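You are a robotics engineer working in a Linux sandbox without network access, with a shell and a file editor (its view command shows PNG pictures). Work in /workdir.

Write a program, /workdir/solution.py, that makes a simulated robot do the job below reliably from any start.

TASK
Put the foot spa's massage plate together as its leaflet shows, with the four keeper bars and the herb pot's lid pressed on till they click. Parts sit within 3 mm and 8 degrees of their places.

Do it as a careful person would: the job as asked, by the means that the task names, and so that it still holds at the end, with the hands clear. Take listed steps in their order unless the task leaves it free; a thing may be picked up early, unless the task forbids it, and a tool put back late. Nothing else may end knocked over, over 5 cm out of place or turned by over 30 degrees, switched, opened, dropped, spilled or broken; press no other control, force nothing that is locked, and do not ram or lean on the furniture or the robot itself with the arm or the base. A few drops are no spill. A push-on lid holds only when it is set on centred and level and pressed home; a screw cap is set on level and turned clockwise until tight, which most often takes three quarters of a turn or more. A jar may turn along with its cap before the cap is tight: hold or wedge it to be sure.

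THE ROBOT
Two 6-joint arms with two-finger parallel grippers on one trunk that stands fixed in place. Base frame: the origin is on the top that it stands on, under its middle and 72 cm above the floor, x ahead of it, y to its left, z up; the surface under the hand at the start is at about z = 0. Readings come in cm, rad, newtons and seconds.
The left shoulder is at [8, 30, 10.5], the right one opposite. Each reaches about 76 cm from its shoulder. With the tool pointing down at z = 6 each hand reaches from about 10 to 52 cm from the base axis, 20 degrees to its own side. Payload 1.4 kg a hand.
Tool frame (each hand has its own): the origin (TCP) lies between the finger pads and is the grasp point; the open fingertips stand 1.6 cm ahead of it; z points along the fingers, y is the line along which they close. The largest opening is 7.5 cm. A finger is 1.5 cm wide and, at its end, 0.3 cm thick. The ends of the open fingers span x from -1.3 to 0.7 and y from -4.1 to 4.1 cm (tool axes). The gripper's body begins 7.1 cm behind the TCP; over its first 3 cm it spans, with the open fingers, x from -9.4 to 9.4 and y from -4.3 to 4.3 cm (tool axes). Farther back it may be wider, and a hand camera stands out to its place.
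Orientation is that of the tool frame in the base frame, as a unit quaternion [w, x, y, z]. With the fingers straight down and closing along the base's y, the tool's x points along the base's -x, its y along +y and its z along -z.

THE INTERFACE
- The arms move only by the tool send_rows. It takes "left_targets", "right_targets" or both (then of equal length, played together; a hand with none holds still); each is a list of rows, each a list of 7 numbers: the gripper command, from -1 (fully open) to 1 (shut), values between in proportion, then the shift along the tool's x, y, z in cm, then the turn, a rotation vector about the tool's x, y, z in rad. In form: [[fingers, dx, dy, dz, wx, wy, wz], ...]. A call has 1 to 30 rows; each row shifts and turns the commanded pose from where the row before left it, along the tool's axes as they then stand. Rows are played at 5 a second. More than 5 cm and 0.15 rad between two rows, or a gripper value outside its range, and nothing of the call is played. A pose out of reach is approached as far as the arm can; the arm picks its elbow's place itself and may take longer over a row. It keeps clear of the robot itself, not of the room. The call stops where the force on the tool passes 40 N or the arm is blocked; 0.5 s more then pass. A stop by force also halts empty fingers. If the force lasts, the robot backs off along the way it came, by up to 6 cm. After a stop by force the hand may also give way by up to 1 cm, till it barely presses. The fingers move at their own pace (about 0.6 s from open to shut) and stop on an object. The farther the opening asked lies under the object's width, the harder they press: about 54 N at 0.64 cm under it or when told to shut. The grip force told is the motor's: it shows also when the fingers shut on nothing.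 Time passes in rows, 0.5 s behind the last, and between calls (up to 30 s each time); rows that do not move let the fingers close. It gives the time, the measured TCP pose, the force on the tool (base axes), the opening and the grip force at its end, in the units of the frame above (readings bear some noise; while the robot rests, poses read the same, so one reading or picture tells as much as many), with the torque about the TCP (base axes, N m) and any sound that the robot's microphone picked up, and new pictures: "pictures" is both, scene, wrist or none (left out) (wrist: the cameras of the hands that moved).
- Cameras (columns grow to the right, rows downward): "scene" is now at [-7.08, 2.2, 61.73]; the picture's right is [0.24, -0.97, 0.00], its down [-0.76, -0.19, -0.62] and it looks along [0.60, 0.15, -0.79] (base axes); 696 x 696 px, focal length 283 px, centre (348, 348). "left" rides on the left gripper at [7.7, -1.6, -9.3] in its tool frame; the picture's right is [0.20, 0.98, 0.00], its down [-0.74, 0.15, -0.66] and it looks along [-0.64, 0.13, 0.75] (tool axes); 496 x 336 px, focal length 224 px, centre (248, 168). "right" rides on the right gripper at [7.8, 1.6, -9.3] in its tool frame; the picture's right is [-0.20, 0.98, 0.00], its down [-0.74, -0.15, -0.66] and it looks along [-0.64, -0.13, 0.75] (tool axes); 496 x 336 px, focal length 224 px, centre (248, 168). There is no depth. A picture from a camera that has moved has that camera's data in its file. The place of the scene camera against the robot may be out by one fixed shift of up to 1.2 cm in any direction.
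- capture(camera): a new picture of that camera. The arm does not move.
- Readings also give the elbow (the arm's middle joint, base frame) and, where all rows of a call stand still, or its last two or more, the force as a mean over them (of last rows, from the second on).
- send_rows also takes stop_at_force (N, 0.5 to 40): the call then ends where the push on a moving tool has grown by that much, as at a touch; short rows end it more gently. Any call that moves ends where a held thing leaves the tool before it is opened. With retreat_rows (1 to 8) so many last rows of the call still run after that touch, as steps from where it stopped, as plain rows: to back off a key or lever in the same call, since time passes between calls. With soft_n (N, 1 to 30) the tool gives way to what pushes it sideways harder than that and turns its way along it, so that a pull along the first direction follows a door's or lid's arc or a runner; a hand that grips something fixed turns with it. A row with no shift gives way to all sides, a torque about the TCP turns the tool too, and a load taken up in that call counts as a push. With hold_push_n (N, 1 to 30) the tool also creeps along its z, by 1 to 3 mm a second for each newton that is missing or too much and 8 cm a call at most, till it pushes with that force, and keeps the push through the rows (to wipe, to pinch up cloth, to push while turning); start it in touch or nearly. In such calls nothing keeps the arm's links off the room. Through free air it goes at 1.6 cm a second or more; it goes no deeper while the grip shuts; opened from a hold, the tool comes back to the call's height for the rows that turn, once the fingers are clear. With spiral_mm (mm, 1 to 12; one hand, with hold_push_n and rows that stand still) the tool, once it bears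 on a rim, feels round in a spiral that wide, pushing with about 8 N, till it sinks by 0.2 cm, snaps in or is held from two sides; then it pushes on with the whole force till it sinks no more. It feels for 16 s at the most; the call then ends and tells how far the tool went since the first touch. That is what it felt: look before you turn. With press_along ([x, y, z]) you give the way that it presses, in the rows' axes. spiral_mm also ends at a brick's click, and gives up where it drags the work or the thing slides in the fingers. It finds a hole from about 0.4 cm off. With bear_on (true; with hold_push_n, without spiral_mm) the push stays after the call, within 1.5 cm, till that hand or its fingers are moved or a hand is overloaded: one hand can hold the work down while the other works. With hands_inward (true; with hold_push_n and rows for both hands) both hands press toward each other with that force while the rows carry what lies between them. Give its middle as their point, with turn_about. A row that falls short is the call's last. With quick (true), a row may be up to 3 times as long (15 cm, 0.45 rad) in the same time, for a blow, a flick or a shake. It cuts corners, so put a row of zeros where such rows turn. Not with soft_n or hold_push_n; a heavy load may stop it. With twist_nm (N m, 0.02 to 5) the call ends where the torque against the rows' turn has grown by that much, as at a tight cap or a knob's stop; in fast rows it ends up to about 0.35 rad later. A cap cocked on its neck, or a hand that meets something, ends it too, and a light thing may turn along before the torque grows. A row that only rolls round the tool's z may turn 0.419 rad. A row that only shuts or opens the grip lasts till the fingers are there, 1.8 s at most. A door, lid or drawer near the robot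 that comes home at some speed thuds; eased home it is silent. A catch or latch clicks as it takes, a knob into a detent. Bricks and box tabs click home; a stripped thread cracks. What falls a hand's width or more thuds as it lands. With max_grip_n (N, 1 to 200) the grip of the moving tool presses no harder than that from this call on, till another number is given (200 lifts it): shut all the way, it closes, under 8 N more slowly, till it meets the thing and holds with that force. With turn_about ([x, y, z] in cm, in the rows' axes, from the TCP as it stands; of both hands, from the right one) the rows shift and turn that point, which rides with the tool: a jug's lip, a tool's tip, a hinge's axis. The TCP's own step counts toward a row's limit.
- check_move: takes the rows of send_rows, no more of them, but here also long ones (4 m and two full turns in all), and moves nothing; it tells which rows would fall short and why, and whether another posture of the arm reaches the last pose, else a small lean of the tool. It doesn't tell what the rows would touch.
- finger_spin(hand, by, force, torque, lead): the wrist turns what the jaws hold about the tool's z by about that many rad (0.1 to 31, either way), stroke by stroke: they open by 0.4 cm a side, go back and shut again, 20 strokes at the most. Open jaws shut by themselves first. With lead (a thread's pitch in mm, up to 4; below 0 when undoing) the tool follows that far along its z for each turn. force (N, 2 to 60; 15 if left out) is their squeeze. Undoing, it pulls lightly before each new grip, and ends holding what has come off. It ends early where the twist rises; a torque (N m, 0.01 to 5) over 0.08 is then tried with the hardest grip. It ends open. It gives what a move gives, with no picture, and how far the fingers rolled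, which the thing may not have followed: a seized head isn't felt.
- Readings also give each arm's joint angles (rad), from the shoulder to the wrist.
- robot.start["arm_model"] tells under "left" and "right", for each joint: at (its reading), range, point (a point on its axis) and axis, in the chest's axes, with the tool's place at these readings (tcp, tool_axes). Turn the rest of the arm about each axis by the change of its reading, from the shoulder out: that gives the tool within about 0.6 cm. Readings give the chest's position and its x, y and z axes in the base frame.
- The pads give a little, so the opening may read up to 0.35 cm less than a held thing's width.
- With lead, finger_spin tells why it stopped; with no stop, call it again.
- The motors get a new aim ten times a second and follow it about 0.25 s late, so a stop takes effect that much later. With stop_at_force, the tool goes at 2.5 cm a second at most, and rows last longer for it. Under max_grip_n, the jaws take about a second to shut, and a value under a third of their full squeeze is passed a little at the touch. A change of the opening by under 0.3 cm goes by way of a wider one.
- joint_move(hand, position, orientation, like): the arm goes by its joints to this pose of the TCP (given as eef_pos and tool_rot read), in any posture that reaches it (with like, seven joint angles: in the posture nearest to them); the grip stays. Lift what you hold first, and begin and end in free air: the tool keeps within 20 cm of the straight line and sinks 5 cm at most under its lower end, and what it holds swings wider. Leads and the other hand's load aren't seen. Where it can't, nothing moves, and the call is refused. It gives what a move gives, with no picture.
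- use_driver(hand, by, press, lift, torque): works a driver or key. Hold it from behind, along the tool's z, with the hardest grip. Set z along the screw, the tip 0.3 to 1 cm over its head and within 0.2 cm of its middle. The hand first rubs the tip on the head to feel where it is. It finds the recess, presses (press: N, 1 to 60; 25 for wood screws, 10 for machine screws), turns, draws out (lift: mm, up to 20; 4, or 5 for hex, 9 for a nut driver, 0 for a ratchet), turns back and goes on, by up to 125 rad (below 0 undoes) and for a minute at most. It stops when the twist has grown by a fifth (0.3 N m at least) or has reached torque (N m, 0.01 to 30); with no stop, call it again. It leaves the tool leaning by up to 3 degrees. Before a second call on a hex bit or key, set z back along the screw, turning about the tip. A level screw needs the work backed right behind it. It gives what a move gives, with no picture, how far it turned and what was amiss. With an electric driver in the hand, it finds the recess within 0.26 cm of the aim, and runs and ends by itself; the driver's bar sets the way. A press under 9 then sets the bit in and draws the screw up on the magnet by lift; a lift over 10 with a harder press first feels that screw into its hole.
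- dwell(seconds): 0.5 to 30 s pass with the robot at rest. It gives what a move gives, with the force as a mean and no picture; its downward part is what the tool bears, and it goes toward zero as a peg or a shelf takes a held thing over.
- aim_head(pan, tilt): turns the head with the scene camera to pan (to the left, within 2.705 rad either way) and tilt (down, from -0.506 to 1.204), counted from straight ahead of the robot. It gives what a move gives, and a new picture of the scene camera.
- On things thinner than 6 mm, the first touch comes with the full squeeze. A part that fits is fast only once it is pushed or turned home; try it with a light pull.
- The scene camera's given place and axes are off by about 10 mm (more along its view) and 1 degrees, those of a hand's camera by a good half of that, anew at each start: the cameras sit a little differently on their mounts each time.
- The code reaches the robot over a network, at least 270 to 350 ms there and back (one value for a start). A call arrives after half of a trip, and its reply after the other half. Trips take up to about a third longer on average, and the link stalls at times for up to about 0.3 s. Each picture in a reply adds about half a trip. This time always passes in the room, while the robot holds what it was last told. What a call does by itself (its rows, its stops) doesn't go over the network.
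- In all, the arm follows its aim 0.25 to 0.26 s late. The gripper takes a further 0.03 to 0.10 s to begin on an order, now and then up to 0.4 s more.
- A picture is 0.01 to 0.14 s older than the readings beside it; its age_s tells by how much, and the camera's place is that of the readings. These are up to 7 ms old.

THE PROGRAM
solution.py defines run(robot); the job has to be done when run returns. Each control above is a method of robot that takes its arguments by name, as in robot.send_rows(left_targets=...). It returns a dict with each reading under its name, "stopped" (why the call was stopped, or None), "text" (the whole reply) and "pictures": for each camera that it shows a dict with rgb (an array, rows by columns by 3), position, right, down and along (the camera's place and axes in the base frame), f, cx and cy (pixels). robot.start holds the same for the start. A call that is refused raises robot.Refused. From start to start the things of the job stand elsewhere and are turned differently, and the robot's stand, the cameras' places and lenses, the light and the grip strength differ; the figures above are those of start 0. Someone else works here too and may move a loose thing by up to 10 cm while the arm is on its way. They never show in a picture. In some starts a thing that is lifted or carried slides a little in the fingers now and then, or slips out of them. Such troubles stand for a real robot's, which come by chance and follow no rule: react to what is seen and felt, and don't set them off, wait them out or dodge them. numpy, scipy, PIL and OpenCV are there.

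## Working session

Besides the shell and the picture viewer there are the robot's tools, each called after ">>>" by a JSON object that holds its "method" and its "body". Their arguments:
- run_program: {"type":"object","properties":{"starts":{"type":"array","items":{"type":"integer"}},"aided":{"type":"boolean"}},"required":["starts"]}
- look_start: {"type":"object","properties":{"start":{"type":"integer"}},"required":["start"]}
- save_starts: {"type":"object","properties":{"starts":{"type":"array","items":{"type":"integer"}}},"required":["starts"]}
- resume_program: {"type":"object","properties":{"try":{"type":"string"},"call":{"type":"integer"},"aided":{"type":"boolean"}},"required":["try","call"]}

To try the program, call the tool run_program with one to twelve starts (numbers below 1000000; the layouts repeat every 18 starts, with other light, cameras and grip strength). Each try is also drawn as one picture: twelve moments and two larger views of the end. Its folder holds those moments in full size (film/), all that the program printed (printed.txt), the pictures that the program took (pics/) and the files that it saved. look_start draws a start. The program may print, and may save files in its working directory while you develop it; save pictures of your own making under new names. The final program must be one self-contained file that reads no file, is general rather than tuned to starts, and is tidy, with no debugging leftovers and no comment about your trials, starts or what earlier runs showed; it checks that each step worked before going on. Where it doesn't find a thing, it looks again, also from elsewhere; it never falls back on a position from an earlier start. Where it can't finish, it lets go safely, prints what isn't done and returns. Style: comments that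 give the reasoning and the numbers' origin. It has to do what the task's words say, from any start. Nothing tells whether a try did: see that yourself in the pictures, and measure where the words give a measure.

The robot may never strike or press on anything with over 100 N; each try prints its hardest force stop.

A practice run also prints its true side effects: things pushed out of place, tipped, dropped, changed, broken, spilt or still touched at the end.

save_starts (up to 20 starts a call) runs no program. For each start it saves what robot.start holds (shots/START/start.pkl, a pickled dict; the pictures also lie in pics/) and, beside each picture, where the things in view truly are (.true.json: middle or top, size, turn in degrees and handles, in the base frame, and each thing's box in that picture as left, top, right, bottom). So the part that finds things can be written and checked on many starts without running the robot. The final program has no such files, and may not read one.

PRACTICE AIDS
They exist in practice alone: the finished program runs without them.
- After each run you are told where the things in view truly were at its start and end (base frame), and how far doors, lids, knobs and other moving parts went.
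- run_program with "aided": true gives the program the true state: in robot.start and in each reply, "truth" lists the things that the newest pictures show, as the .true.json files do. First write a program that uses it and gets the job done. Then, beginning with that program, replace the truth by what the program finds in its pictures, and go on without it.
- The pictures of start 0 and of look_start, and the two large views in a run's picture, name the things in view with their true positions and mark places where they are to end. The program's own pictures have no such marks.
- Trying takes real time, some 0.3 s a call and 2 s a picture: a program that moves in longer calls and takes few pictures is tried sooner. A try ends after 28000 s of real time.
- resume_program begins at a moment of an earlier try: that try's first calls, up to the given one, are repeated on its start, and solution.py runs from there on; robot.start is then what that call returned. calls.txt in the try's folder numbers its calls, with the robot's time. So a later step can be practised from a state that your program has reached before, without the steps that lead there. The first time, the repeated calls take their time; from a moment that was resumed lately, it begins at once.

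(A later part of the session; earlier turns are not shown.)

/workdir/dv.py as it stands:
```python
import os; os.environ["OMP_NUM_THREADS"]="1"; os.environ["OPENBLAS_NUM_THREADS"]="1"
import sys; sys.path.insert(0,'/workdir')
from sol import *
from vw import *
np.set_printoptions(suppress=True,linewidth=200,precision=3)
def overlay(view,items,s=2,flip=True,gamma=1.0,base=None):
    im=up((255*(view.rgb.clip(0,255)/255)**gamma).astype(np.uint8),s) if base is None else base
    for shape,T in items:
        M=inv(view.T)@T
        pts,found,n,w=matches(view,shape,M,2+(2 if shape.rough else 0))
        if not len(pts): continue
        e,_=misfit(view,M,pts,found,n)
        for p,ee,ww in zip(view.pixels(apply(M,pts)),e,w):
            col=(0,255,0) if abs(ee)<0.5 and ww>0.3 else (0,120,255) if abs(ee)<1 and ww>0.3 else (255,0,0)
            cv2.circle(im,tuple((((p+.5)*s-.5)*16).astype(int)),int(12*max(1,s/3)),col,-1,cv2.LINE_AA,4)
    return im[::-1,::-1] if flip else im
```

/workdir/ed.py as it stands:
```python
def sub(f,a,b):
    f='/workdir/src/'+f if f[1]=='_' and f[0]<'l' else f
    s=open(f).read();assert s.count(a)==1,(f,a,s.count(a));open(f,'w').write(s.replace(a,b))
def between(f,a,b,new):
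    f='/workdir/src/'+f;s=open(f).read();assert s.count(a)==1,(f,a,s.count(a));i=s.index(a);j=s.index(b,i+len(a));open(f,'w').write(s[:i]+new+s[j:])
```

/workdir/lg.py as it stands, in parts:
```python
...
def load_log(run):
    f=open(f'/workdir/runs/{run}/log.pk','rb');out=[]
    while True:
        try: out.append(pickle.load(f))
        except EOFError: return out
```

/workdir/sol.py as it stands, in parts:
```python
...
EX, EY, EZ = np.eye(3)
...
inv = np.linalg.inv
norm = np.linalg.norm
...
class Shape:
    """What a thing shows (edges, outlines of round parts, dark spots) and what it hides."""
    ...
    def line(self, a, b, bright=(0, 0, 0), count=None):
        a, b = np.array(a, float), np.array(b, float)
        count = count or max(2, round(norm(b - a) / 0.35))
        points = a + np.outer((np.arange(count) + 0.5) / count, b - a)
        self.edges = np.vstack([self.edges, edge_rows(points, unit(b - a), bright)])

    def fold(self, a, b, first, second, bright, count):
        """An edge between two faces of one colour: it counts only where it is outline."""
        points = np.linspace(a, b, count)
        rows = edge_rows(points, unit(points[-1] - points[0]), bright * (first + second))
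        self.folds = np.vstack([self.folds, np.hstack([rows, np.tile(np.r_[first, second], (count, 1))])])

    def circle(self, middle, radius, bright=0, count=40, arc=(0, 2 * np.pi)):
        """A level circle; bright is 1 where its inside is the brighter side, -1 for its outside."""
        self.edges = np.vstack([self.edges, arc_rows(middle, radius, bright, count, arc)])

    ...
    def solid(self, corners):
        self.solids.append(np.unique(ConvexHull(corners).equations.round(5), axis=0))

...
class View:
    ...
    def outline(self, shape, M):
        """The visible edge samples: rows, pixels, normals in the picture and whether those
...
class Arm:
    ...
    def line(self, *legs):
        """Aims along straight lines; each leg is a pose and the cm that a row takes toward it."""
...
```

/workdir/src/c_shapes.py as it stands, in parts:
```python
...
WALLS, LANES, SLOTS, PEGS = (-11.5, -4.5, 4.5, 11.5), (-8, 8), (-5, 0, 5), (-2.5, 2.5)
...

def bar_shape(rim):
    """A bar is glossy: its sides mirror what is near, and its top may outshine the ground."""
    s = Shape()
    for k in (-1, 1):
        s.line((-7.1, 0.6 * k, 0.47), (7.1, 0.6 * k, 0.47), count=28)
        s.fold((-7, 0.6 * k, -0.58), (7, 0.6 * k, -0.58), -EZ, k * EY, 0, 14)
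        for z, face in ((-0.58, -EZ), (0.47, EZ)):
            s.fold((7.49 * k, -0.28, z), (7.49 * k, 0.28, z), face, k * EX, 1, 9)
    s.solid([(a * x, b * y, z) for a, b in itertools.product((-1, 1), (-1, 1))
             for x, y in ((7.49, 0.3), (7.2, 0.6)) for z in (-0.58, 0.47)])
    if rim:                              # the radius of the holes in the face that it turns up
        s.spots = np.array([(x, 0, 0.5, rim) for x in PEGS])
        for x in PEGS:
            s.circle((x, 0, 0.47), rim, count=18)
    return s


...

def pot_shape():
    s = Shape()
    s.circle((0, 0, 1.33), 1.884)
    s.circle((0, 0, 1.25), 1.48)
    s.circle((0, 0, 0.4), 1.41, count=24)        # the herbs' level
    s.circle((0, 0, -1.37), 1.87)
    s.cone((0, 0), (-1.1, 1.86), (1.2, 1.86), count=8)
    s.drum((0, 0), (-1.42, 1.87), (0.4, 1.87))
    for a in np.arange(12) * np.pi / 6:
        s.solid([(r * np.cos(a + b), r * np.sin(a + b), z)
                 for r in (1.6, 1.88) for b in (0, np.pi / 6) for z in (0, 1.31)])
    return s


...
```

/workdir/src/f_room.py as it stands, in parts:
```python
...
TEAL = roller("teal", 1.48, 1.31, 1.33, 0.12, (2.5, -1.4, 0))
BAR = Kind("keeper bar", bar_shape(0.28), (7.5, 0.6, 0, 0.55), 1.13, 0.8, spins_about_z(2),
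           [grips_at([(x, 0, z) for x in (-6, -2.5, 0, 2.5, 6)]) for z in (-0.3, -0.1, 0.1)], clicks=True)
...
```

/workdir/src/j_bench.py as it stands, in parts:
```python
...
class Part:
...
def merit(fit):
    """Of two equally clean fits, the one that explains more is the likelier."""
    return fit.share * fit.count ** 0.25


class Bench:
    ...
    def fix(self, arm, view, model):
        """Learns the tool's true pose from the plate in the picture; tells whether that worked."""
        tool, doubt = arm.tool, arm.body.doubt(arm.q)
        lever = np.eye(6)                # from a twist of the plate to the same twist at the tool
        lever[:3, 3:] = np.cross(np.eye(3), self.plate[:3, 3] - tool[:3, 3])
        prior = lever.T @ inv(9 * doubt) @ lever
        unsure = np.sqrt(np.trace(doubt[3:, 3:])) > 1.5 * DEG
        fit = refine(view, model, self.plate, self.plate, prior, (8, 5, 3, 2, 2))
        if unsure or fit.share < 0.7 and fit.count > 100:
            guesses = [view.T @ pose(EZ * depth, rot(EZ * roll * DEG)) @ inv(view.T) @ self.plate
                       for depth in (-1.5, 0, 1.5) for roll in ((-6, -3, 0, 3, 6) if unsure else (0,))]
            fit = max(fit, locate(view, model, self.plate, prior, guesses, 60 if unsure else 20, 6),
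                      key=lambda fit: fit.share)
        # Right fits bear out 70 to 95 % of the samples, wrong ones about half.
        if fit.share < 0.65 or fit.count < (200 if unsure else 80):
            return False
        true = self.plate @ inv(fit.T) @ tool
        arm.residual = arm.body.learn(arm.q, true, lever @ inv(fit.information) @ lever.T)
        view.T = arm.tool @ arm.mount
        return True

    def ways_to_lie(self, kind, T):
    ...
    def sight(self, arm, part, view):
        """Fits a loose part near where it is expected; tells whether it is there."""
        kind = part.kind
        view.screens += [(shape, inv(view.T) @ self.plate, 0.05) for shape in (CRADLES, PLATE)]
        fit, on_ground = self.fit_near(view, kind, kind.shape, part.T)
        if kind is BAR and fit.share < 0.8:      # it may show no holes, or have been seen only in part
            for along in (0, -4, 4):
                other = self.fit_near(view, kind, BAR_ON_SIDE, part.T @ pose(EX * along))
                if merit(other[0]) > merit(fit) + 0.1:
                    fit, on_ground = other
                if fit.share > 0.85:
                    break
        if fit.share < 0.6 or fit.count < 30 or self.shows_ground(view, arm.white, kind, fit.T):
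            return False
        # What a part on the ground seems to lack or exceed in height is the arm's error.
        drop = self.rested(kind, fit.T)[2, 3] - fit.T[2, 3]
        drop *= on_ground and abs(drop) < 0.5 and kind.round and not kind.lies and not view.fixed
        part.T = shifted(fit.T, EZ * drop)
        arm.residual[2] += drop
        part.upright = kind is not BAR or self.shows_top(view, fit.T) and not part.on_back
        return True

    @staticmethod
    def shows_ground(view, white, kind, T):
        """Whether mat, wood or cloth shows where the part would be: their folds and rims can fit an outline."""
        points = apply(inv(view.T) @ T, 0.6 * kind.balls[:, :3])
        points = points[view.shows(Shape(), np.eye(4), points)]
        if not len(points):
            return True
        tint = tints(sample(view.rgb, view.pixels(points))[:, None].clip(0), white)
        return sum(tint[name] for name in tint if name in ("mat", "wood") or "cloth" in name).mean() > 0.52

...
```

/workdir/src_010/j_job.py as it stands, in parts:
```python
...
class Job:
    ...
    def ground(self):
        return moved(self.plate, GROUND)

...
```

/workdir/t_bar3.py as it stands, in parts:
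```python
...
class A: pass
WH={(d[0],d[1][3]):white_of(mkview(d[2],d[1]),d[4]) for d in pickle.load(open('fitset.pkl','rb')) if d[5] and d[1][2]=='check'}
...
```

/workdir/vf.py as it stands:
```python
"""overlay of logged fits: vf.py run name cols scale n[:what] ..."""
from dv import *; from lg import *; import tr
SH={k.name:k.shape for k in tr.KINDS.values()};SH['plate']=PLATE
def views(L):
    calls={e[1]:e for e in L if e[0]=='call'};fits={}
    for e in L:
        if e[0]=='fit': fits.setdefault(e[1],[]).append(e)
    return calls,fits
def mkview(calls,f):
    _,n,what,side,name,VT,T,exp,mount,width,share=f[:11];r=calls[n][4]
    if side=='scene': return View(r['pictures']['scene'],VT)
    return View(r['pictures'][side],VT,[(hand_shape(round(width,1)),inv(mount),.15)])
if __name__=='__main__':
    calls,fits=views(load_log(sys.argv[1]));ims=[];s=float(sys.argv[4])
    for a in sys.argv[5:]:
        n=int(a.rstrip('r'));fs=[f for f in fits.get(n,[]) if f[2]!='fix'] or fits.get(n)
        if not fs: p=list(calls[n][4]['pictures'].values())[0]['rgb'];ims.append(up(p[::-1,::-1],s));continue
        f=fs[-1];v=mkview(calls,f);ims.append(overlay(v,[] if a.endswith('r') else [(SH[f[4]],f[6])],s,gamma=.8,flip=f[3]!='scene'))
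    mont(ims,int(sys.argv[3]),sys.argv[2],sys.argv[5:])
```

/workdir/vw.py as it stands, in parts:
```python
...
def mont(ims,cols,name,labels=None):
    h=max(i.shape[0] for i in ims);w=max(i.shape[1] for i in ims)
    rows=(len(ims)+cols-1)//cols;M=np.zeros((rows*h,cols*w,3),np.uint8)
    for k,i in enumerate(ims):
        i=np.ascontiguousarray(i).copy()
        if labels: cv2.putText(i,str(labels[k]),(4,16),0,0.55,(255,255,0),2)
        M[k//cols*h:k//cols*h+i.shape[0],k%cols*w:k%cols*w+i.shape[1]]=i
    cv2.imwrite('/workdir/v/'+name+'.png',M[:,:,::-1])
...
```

```bash
cd /workdir && python3 - <<'E'
from ed import *
between('c_shapes.py','def bar_shape(rim):','def pot_shape','''def bar_shape(side, bottom, top, end, rims):
    """A bar is glossy: its sides mirror what is near, and its top may outshine the ground."""
    s = Shape()
    for k in (-1, 1):
        s.line((-7.1, side * k, top), (7.1, side * k, top), count=28)
        s.fold((-7, side * k, bottom), (7, side * k, bottom), -EZ, k * EY, 0, 14)
        for z, face in ((bottom, -EZ), (top, EZ)):
            s.fold((end * k, -0.28, z), (end * k, 0.28, z), face, k * EX, 1, 9)
    s.solid([(a * x, b * y, z) for a, b in itertools.product((-1, 1), (-1, 1))
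             for x, y in ((end, 0.3), (7.2, side)) for z in (bottom, top)])
    for x in rims:
        s.spots = np.vstack([s.spots, (x, 0, top + 0.03, 0.28)])
        s.circle((x, 0, top), 0.28, count=18)
    return s


BAR_ON_SIDE = bar_shape(0.525, -0.55, 0.65, 7.36, ())        # its corners are rounded the other way


''')
sub('f_room.py','bar_shape(0.28)','bar_shape(0.6, -0.58, 0.47, 7.49, PEGS)')
f='j_bench.py'
sub(f,'''        if fit.share < 0.6 or fit.count < 30 or self.shows_ground(view, arm.white, kind, fit.T):''','''        if fit.count < 30 or fit.share < 0.6 + 0.4 * self.ground_share(view, arm.white, kind, fit.T):''')
sub(f,'''    def shows_ground(view, white, kind, T):
        """Whether mat, wood or cloth shows where the part would be: their folds and rims can fit an outline."""''','''    def ground_share(view, white, kind, T):
        """How much mat, wood or cloth shows where the part would be; their rims and folds can fit an outline."""''')
sub(f,'''            return True
        tint = tints''','''            return 1
        tint = tints''')
sub(f,'.mean() > 0.52','.mean()')
E
python3 build.py; cat > t_bar5.py <<'E'
from t_bar3 import *
ims=[];lab=[]
for run,f,calls,tb,P,fixed in D:
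    if f[2]=='sight' and f'{run}:{f[1]}' in sys.argv:
        v=mkview(calls,f);v.fixed=fixed;a=A();a.tool=f[5]@inv(f[8]);a.residual=np.zeros(6);a.white=WH[run,f[3]];p=Part(BAR,f[7]);B=Bench(P);fs=[];o=B.fit_near
        def fn(v,k,sh,T): r=o(v,k,sh,T);fs.append((sh,r[0]));return r
        B.fit_near=fn;ok=B.sight(a,p,v);print(run,f[1],ok,[(round(r.share,2),r.count,r.T[:3,3].round(1),round(B.ground_share(v,a.white,BAR,r.T),2)) for s,r in fs],min((t for t,_ in tb),key=lambda t:norm(t-p.T[:3,3])),f[7][:3,3])
        s,r=max(fs,key=lambda x:merit(x[1]));ims.append(overlay(v,[(s,r.T)],1.35,gamma=.7));lab.append(f'{run}:{f[1]}')
mont(ims,2,'a',lab)
E
python3 t_bar5.py 4:304 14:283 14:348 0:267
```

```text
0 267 True [(np.float64(0.95), 128, array([27.3, 19.8,  1.6]), np.float32(0.54))] [27.356 19.825  1.5  ] [27.052 20.019  1.45 ]
4 304 False [(np.float64(0.92), 24, array([45.5, -3.2,  1.4]), np.float32(0.03))] [45.373 -2.768  4.6  ] [45.373 -2.768  4.75 ]
14 283 True [(np.float64(0.38), 128, array([27.2, 19.6,  1.5]), np.float32(0.48)), (np.float64(0.42), 88, array([27.5, 19.6,  1.4]), np.float32(0.56)), (np.float64(0.81), 88, array([29.6, 20.7,  2.4]), np.float32(0.01)), (np.float64(0.39), 88, array([27.5, 19.7,  1.4]), np.float32(0.45))] [27.357 20.298  1.5  ] [27.862 20.692  2.081]
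14 348 True [(np.float64(0.73), 128, array([25.2,  3.8,  1.2]), np.float32(0.02)), (np.float64(0.99), 88, array([25. ,  3.8,  1.4]), np.float32(0.02))] [25.042  3.727  1.5  ] [25.655  4.719  1.873]
```

View /workdir/v/a.png

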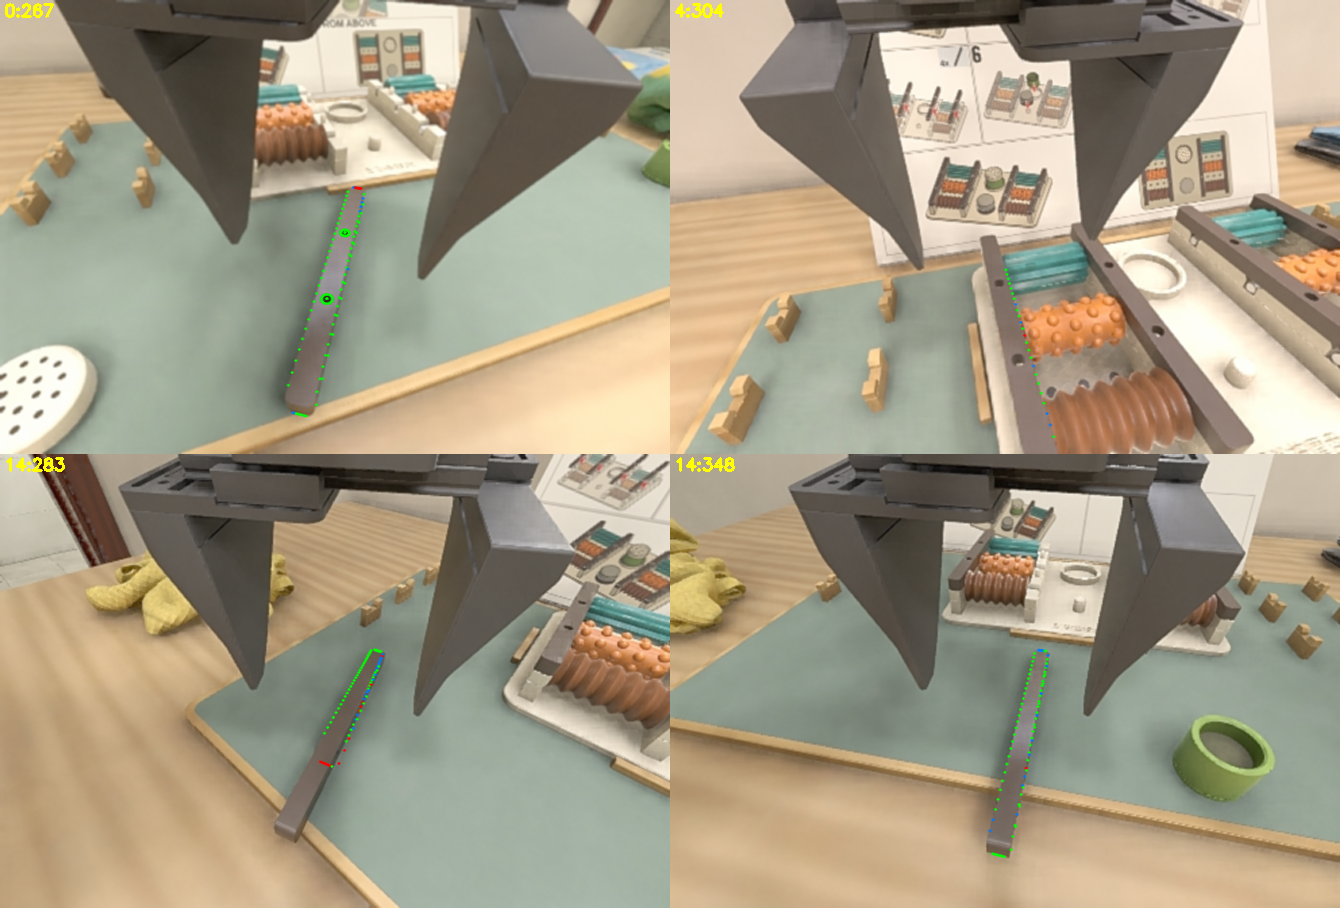

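```bash
cd /workdir && python3 - <<'E'
from vf import *
calls,fits=views(load_log('012_start14'));ims=[]
for n in(283,290):
    p=calls[n][4]['pictures']['left'];print({k:v for k,v in p.items() if k!='rgb'}['age_s'],[(t['name'],t['centre'],t['yaw'],t['tilt']) for t in calls[n][4]['truth'] if 'bar' in t['name']])
    ims.append(up((255*(p['rgb'][::-1,::-1][120:320,180:330]/255)**.6).astype(np.uint8),3))
mont(ims,2,'a',['283','290'])
E
```

```text
0.048 [('keeper bar', [45.4, -3.5, 4.5], -90.0, 0), ('keeper bar', [45.3, 12.5, 4.5], -90.0, 0), ('keeper bar', [45.4, -10.5, 4.5], -90.0, 0), ('keeper bar', [27.8, 20.6, 1.5], 133.0, 90)]
0.026 [('keeper bar', [45.4, -3.5, 4.5], -90.0, 0), ('keeper bar', [45.3, 12.5, 4.5], -90.0, 0), ('keeper bar', [45.4, -10.5, 4.5], -90.0, 0), ('keeper bar', [27.8, 20.6, 1.5], 133.0, 90)]
```

View /workdir/v/a.png

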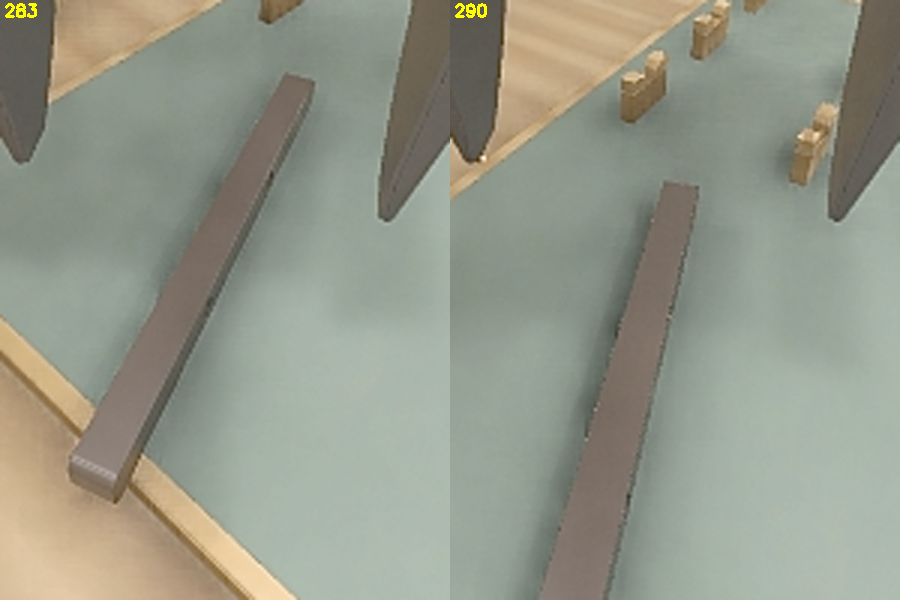

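```bash
cd /workdir && wc -l src/* && cat src/head.txt && cat src/j_bench.py
```

```text
      0 src/__pycache__
     70 src/a_geo.py
    314 src/b_fit.py
    185 src/c_shapes.py
     77 src/d_chain.py
     55 src/e_body.py
    154 src/f_room.py
    201 src/g_arm.py
     51 src/h_plan.py
      8 src/head.txt
    106 src/i_survey.py
    311 src/j_bench.py
    424 src/k_job.py
   1956 totalwc: src/__pycache__: Is a directory
```

```bash
cd /workdir && cat src/k_job.py
```

```text
from j_bench import *
# --------------------------------------------------------------------------------------
# The job.
# --------------------------------------------------------------------------------------

DETOUR = 8                           # the cost of putting a part down and gripping it anew
ROLL = 57 * DEG                      # a bar tipped past 45 degrees falls on its next face
PATIENCE = 8                         # troubles in a row after which the job is given up


class Job:
    def __init__(self, robot):
        self.robot = robot
        self.arms = [Arm(robot, side) for side in ("left", "right")]
        self.busy = None                 # the arm that is over the table
        self.bench = self.scene = self.white = None

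    # ---- Getting about.

    def make_way(self, arm):
        """Only one arm works at a time; the other one waits beside the table."""
        if self.busy not in (None, arm):
            self.go(self.busy, self.busy.park)
        self.busy = arm

    def go(self, arm, T):
        self.make_way(arm)
        arm.travel(T, self.bench.ground + self.bench.blocks(), self.bench.clutter)

    def viewpoint(self, arm, target, roll, distance):
        """Takes the hand to where it points at the target, rolled by about that much, if it can."""
        poses = np.array([arm.leaning(target, pitch * DEG, (roll + more) * DEG) @ pose(-EZ * distance)
                          for pitch in range(-20, 50, 8) for more in (0, -20, 20)])
        cost = awkwardness(arm, poses, OPEN, self.bench.clutter, self.bench.blocks())
        if np.isfinite(cost.min()):
            arm.opening = OPEN
            self.go(arm, poses[cost.argmin()])
        return np.isfinite(cost.min())

    # ---- Finding things.

    def begin(self):
        """Swings both arms aside and finds the plate; the head looks again from other angles if need be."""
        rows = {}
        for arm in self.arms:
            rows.update(arm.rows(list(arm.body.forward(np.linspace(arm.q, arm.body.inverse(arm.park), 21)))[1:]))
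        reply = self.robot.send_rows(**rows)
        for arm in self.arms:
            arm.read(reply)
            arm.aim = arm.reading if reply["stopped"] or "out of reach" in reply["text"] else arm.park
        for pan, tilt in ((0, 1), (0.3, 0.9), (-0.3, 0.9), (0, 0.7), (0, 1.2)):
            view = View(self.robot.aim_head(pan=pan, tilt=tilt)["pictures"]["scene"])
            plate = find_plate(view)
            if plate is not None:
                self.bench, self.scene, self.white = Bench(plate), view.T, white_of(view, plate)
                return
        raise Trouble("the massage plate was not found")

    def survey(self):
        """Finds all loose parts anew with the scene camera."""
        self.make_way(None)
        links = []
        for arm in self.arms:
            joints = [arm.body.base[:3, 3] * [1, 1, 0], *arm.body.joints(arm.q)]
            links += [(pose((a + b) / 2, turn_between(EZ, b - a)), (half, half, 0, norm(b - a) / 2 + 1))
                      for a, b, half in zip(joints, joints[1:], (3, 1.8, 3, 3))]
        self.bench.loose = []
        self.bench.spot(View(self.robot.capture(camera="scene")["pictures"]["scene"], self.scene), self.white, links)

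    def calibrate(self, arm):
        """Looks at the plate with the wrist in different postures, which shows the joints' errors."""
        for roll, y in ((0, 0), (65, 5), (-65, -5), (30, -3), (-30, 3), (0, 0)):
            if len(arm.body.sightings) < 3 and self.viewpoint(arm, apply(self.bench.plate, (0, y, WALL)), roll, 10):
                self.bench.look(arm)
        if len(arm.body.sightings) < 2:
            raise Trouble(f"the {arm.side} camera does not find the plate")

    def search(self, kind):
        """Looks over the table with the hands' cameras for a part that the scene camera does not show."""
        for x, y in ((14, 42), (20, 12), (50, 34), (42, 8)):
            for arm in sorted(self.arms, key=lambda arm: arm is not self.busy):
                self.calibrate(arm)
                if self.viewpoint(arm, (x, y * np.sign(arm.body.base[1, 3]), 0), 0, 15):
                    self.bench.spot(self.bench.look(arm), arm.white)
                if self.bench.missing(kind) < len(self.bench.free(kind)):
                    return
        raise Trouble(f"no {kind.name} was found")

    # ---- Planning.

    def putting(self, arm, kind, grips, but=None):
        """For each grip, the cost of bringing a part so held to each free seat."""
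        bench = self.bench
        costs = [best_grips(arm, kind, seat.T, grips, LEAVE_GAP, bench.ground, bench.blocks(but))[0]
                 for seat in bench.free(kind)]
        # Held beyond its holes, a bar would tip as it is pressed on.
        return np.where(np.abs(grips[:, 0] @ np.r_[TIPS, 1]) > 3.5, np.inf, costs)

    def onward(self, part):
        """For each arm and grip, the least cost of seating the part; and the most that is worth paying."""
        costs = {arm: self.putting(arm, part.kind, part.kind.grips, part).min(axis=0) for arm in self.arms}
        best = min(cost.min() for cost in costs.values())
        if not np.isfinite(best):
            raise Trouble(f"no hand can reach a seat with a {part.kind.name}")
        return costs, best + DETOUR

    def plan(self, part, arms, near=None):
        """The best (cost, arm, tool pose) for taking the part, with an eye to seating it."""
        bench, kind = self.bench, part.kind
        onward, limit = self.onward(part)
        plans = []
        for arm in arms:
            # A bar that lies close along the board can be had by putting one finger down on the mat.
            for ground, extra in [(bench.ground, 0), (bench.ground[:1], DETOUR)][:2 if bench.is_beside(part) else 1]:
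                cost, poses = best_grips(arm, kind, part.T, kind.grips, TAKE_GAP, ground, bench.blocks(part), near)
                cost += extra + 0.8 * kind.shallowness + (arm is not self.busy) + part.upright * np.minimum(onward[arm], limit)
                plans.append((cost.min(), arm, poses[cost.argmin()]))
        return min(plans, key=lambda plan: plan[0])

    def allowed_plan(self, part, arms, near=None):
        """The best arm and tool pose that the robot's guard lets pass."""
        bench = self.bench
        for _ in range(12):
            cost, arm, T = self.plan(part, arms, near)
            if not np.isfinite(cost):
                break
            self.make_way(arm)
            arm.opening = part.kind.width + TAKE_GAP
            if arm.is_allowed(shifted(T, way_out(T) * STANDOFF), T, bench.ground + bench.blocks(), bench.clutter):
                return arm, T
            arm.failures.append(T)
        return None, None

    # ---- Handling.

    def approach(self, part):
        """Brings a hand over the part and finds it exactly; gives the arm and the pose for gripping."""
        arm, T = self.allowed_plan(part, self.arms)
        for _ in range(5):
            if arm is None:
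                break
            if len(arm.body.sightings) < 2:
                self.calibrate(arm)
                arm, T = self.allowed_plan(part, self.arms)
                continue
            arm.opening = OPEN
            self.go(arm, shifted(T, way_out(T) * STANDOFF))
            if not self.bench.sight(arm, part, self.bench.look(arm)):
                self.bench.misses.append((part.kind, part.T[:3, 3]))
                self.bench.loose.remove(part)
                arm.failures.append(T)
                raise Trouble(f"the {part.kind.name} is not where it was seen")
            before, looked = T, arm
            arm, T = self.allowed_plan(part, [arm], arm.tool)
            if arm is None:
                arm, T = self.allowed_plan(part, self.arms)
            # The look holds good only for about the same posture of the arm.
            if arm is looked and norm(twist_between(before, T) / np.repeat([4, 0.6], 3)) < 1:
                return arm, T
        raise Trouble(f"no hand can get a grip on the {part.kind.name}")

    def take(self, arm, part, T):
        bench, kind, out = self.bench, part.kind, way_out(T)
        arm.failures.append(T)           # till it has proved good
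        arm.opening = kind.width + TAKE_GAP
        arm.settle(shifted(T, out * 2 * kind.height), 0.15)
        arm.glide((shifted(T, -0.05 * EZ), 0.3))
        if clearance(T[None], arm.balls(), bench.ground)[0] < 0:
            # The finger on the mat slides off its edge, drops in behind the bar and pushes that clear.
            away = max(T[:3, 1], -T[:3, 1], key=lambda way: bench.outside(T[:3, 3] + way))
            T = shifted(T, 1.6 * away * [1, 1, 0])
            arm.glide((T, 0.15))
        if arm.tool[2, 3] - T[2, 3] > 0.4:
            raise Trouble(f"the fingers met something beside the {kind.name}")
        arm.set_fingers(0)
        if abs(arm.width - kind.width) > 0.4:
            raise Trouble(f"the fingers missed the {kind.name}")
        arm.failures.pop()
        bench.loose.remove(part)
        # The shut fingers centre the part and square it to their faces.
        hold = inv(arm.tool) @ part.T
        axis = hold[:3, 2 if kind.round else 0]
        square = turn_between(axis, axis * [1, 0, 1])
        if kind is BAR:
            side = square @ hold[:3, 1]
            square = turn_between(side, EY * np.sign(side[1])) @ square
        arm.load, arm.hold = part, pose(hold[:3, 3] * [1, 0, 1], square @ hold[:3, :3])
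        arm.glide((shifted(T, EZ * 2), 0.5), (shifted(T, EZ * STANDOFF), 1.3))

    def present(self, arm, seat, first_hold):
        """Lines the held part up just above its seat; gives the tool's pose for the seat, or None."""
        bench, kind = self.bench, seat.kind
        hover = EZ * (kind.entry + 0.5)
        planned, low = None, False
        for _ in range(7):
            # A part that has shifted much in the fingers calls for another posture, and another look.
            if planned is None or norm(twist_between(planned, arm.hold) / np.repeat([0.5, 0.12], 3)) > 1:
                cost, (T,) = best_grips(arm, kind, seat.T, inv(arm.hold)[None], LEAVE_GAP, bench.ground, bench.blocks())
                if not np.isfinite(cost[0]):
                    return None
                self.go(arm, shifted(T, hover + 1.7 * EZ))
                planned, low = arm.hold, False
            else:
                arm.settle(shifted(T, hover), 0.1)
                low = True
            view, before = bench.look(arm), arm.hold
            if not bench.find_in_hand(arm, view, first_hold):
                return None
            T = kind.like(seat.T, arm.tool @ arm.hold) @ inv(arm.hold)
            if low and norm(twist_between(before, arm.hold) / np.repeat([0.2, 0.05], 3)) < 1:
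                if not arm.is_at(shifted(T, hover), 0.06):
                    arm.settle(shifted(T, hover), 0.06)
                return T
        return None

    @staticmethod
    def lower(arm, kind, T):
        """Lowers the held part into its seat; tells whether it got there, and clicked if it should.

        The arm is soft, about 14 N for each cm that its aim lies too deep, so the aim sets the push:
        4 N for a part that just drops in, and up to 22 N for one that has to click.
        """
        snaps = arm.snaps
        depths = (0.3, 0.6, 0.9, 1.2, 1.6) if kind.clicks else (0.25, 0.55)
        for level in [kind.entry - 0.9] * (kind.entry > 1.5) + [-depth for depth in depths]:
            arm.glide((shifted(T, EZ * level), 0.25))
            height = arm.tool[2, 3] - T[2, 3]
            if arm.snaps > snaps or not kind.clicks and level < 0 and height < 0.25:
                return True
            if height > max(level, 0) + 0.55 and not -0.5 < level < 0:
                break
        return False

    def let_go(self, arm):
        """Eases the push, opens the fingers and draws them out; gives the part's pose."""
        T, kind = arm.tool, arm.load.kind
        arm.load = None
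        arm.glide((T, 0.3))
        arm.set_fingers(arm.width + LEAVE_GAP + 0.1)
        arm.glide((shifted(T, way_out(T) * (kind.height + 1.2)), 0.5))
        arm.opening = OPEN
        arm.glide((shifted(T, way_out(T) * STANDOFF), 1))
        return T @ arm.hold

    def seat(self, arm):
        """Puts the held part in a free seat; tells whether it has let go of it there."""
        bench, part, first_hold = self.bench, arm.load, arm.hold
        kind = part.kind
        cost = self.putting(arm, kind, inv(arm.hold)[None])[:, 0]
        if not part.upright or cost.min() > self.onward(part)[1] + 2:
            return False
        seat = bench.free(kind)[cost.argmin()]
        for _ in range(3):
            T = self.present(arm, seat, first_hold)
            if T is None:
                break
            if self.lower(arm, kind, T):
                part.T = self.let_go(arm)
                seat.filled = bench.shows_seated(bench.look(arm), seat, part.T) or kind.clicks
                if not seat.filled:
                    bench.loose.append(part)
                return True
            print(f"the {kind.name} did not go in; lifting it for another try")
            arm.glide((shifted(T, EZ * (kind.entry + 2.2)), 0.5))
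        return False

    def set_down(self, arm):
        """Puts the held part on the mat where it can best be taken again; a bar is rolled on if need be."""
        bench, part = self.bench, arm.load
        kind, blocks = part.kind, bench.blocks()
        stages = bench.stages(part)
        tipped = stages if part.upright else stages @ turns(0, ROLL)
        # A part that sits too askew in the fingers is put down leaning, and drops level.
        for pitch in (0, -14, 14, -28, 28):
            poses = tipped[:, None] @ kind.spins[:None if kind.round else 1] @ inv(turns(1, pitch * DEG) @ arm.hold)
            heights = (poses @ arm.hold)[..., 2, :]
            poses[..., 2, 3] += MAT - heights[..., 3] - (heights[..., :3] @ kind.balls[:, :3].T).min(axis=-1)
            cost = awkwardness(arm, poses, kind.width + LEAVE_GAP, bench.ground, blocks)
            if np.isfinite(cost.min()):
                break
        else:
            raise Trouble(f"there is no place to put the {kind.name} down")
        poses, cost = poses[np.arange(len(cost)), cost.argmin(axis=1)], cost.min(axis=1)
        onward = self.onward(part)[0]
        choice = [i for i in np.argsort(cost)[:40:2] if np.isfinite(cost[i])]
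        later = [min((best_grips(other, kind, stages[i], kind.grips, TAKE_GAP, bench.ground, blocks)[0]
                      + onward[other]).min() for other in self.arms) for i in choice]
        best = choice[np.argmin(cost[choice] + np.minimum(later, 99))]
        T = poses[best]
        self.go(arm, shifted(T, 3 * EZ))
        bench.look(arm)
        arm.settle(shifted(T, 0.8 * EZ), 0.3)
        arm.glide((shifted(T, -0.2 * EZ), 0.25))
        part.T, part.upright = stages[best], True
        bench.loose.append(part)
        self.let_go(arm)

    def press(self, seat):
        """Presses on a seated part with the shut fingertips; tells whether it clicked."""
        bench, kind = self.bench, seat.kind
        grips = np.array(grips_at([(0, 0, kind.height)]))
        plans = [(arm, *best_grips(arm, kind, seat.T, grips, -kind.width, bench.ground, bench.blocks(seat)))
                 for arm in self.arms]
        arm, cost, poses = min(plans, key=lambda plan: plan[1].min() + (plan[0] is not self.busy))
        T = poses[cost.argmin()]
        if not np.isfinite(cost.min()):
            return False
        self.calibrate(arm)
        arm.opening = OPEN
        self.go(arm, shifted(T, STANDOFF * EZ))
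        part = Part(kind, seat.T)
        if not bench.sight(arm, part, bench.look(arm)) or norm(part.T[:2, 3] - seat.T[:2, 3]) > 0.4:
            seat.filled = False
            bench.loose.append(part)
            return True
        arm.set_fingers(0)
        arm.settle(shifted(T, EZ), 0.1)
        clicked = self.lower(arm, kind, T)
        arm.glide((shifted(T, STANDOFF * EZ), 0.7))
        return clicked

    # ---- The whole.

    def unclicked(self):
        """How many of the seated parts that clicked have been heard to come off again."""
        return sum(seat.kind.clicks for seat in self.bench.filled()) - sum(arm.snaps - arm.pops for arm in self.arms)

    def secure(self):
        """Presses the parts that should have clicked, the nearest to the hand first, till all have."""
        place = (self.busy or self.arms[0]).tool[:3, 3]
        for seat in sorted(self.bench.filled(), key=lambda seat: norm(seat.T[:3, 3] - place)):
            if seat.kind.clicks and self.unclicked() > 0:
                self.press(seat)
        if self.unclicked() > 0:
            raise Trouble("a part does not click home")

    def fit_one(self, kind):
        """Takes one part of this kind a step further: into its seat, or to a better place."""
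        bench = self.bench
        if bench.missing(kind) == len(bench.free(kind)):
            self.search(kind)
        part = min((part for part in bench.loose if part.kind is kind), key=lambda part: self.plan(part, self.arms)[0])
        arm, T = self.approach(part)
        for seat in bench.free(kind):    # it may have fallen into its seat
            if part.upright and bench.is_on(seat, part.T):
                seat.filled = True
                bench.loose.remove(part)
                return
        self.take(arm, part, T)
        if not self.seat(arm):
            self.set_down(arm)

    def recover(self):
        """Frees the hand, and finds out anew where everything lies."""
        arm, bench = self.busy, self.bench
        known = list(bench.loose)
        if arm:
            if arm.load and arm.width < arm.load.kind.width - 0.5:
                fallen, arm.load = arm.load, None
                known.append(Part(fallen.kind, bench.rested(fallen.kind, arm.tool @ arm.hold)))
            if not arm.load:
                arm.set_fingers(arm.width + LEAVE_GAP)
            arm.glide((shifted(arm.tool, EZ * np.clip(9 - arm.tool[2, 3], 1, STANDOFF)), 0.6))
            if arm.load:
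                self.set_down(arm)
        self.survey()
        # Pale parts do not stand out on the plate: they are looked for where they were last.
        for part in known:
            if bench.missing(part.kind) > 0 and all(norm(part.T[:3, 3] - other.T[:3, 3]) > 2.5 for other in bench.loose):
                bench.loose.append(part)

    def work(self):
        self.begin()
        self.survey()
        bench, upset = self.bench, False
        most, idle = 0, 0
        while idle < PATIENCE and (upset or self.unclicked() > 0 or len(bench.filled()) < len(bench.seats)):
            try:
                if upset:
                    self.recover()
                    upset = False
                elif self.unclicked() > 0:
                    self.secure()
                else:
                    self.fit_one(next(seat.kind for seat in bench.seats if not seat.filled))
                    idle += 0.5
            except (Trouble, self.robot.Refused) as trouble:
                print("trouble:", trouble)
                upset, idle = True, idle + 1
            if len(bench.filled()) > most:
                most, idle = len(bench.filled()), 0
                for arm in self.arms:
                    arm.failures = []

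    def finish(self):
        """Leaves nothing in the fingers and the hands clear of everything."""
        arm = self.busy
        if arm and arm.load:
            # Straight down, till the part rests on whatever lies below.
            T = self.bench.rested(arm.load.kind, arm.tool @ arm.hold) @ inv(arm.hold)
            try:
                arm.play(arm.line((T, 0.3)), stop_at_force=12)
            except Trouble:
                pass
            self.let_go(arm)
        self.make_way(None)

    def report(self):
        if not self.bench:
            print("not done: nothing was fitted")
            return
        left = [f"{len(self.bench.free(kind))} x {kind.name}" for kind in STEPS if self.bench.free(kind)]
        left += ["pressing home a part that came loose"] * (self.unclicked() > 0)
        print("not done: " + ", ".join(left) if left else "done: all parts are in place, and the bars and the lid clicked")


def run(robot):
    job = Job(robot)
    for stage in (job.work, job.finish):
        try:
            stage()
        except (Trouble, robot.Refused) as trouble:
            print("trouble:", trouble)
    job.report()
```

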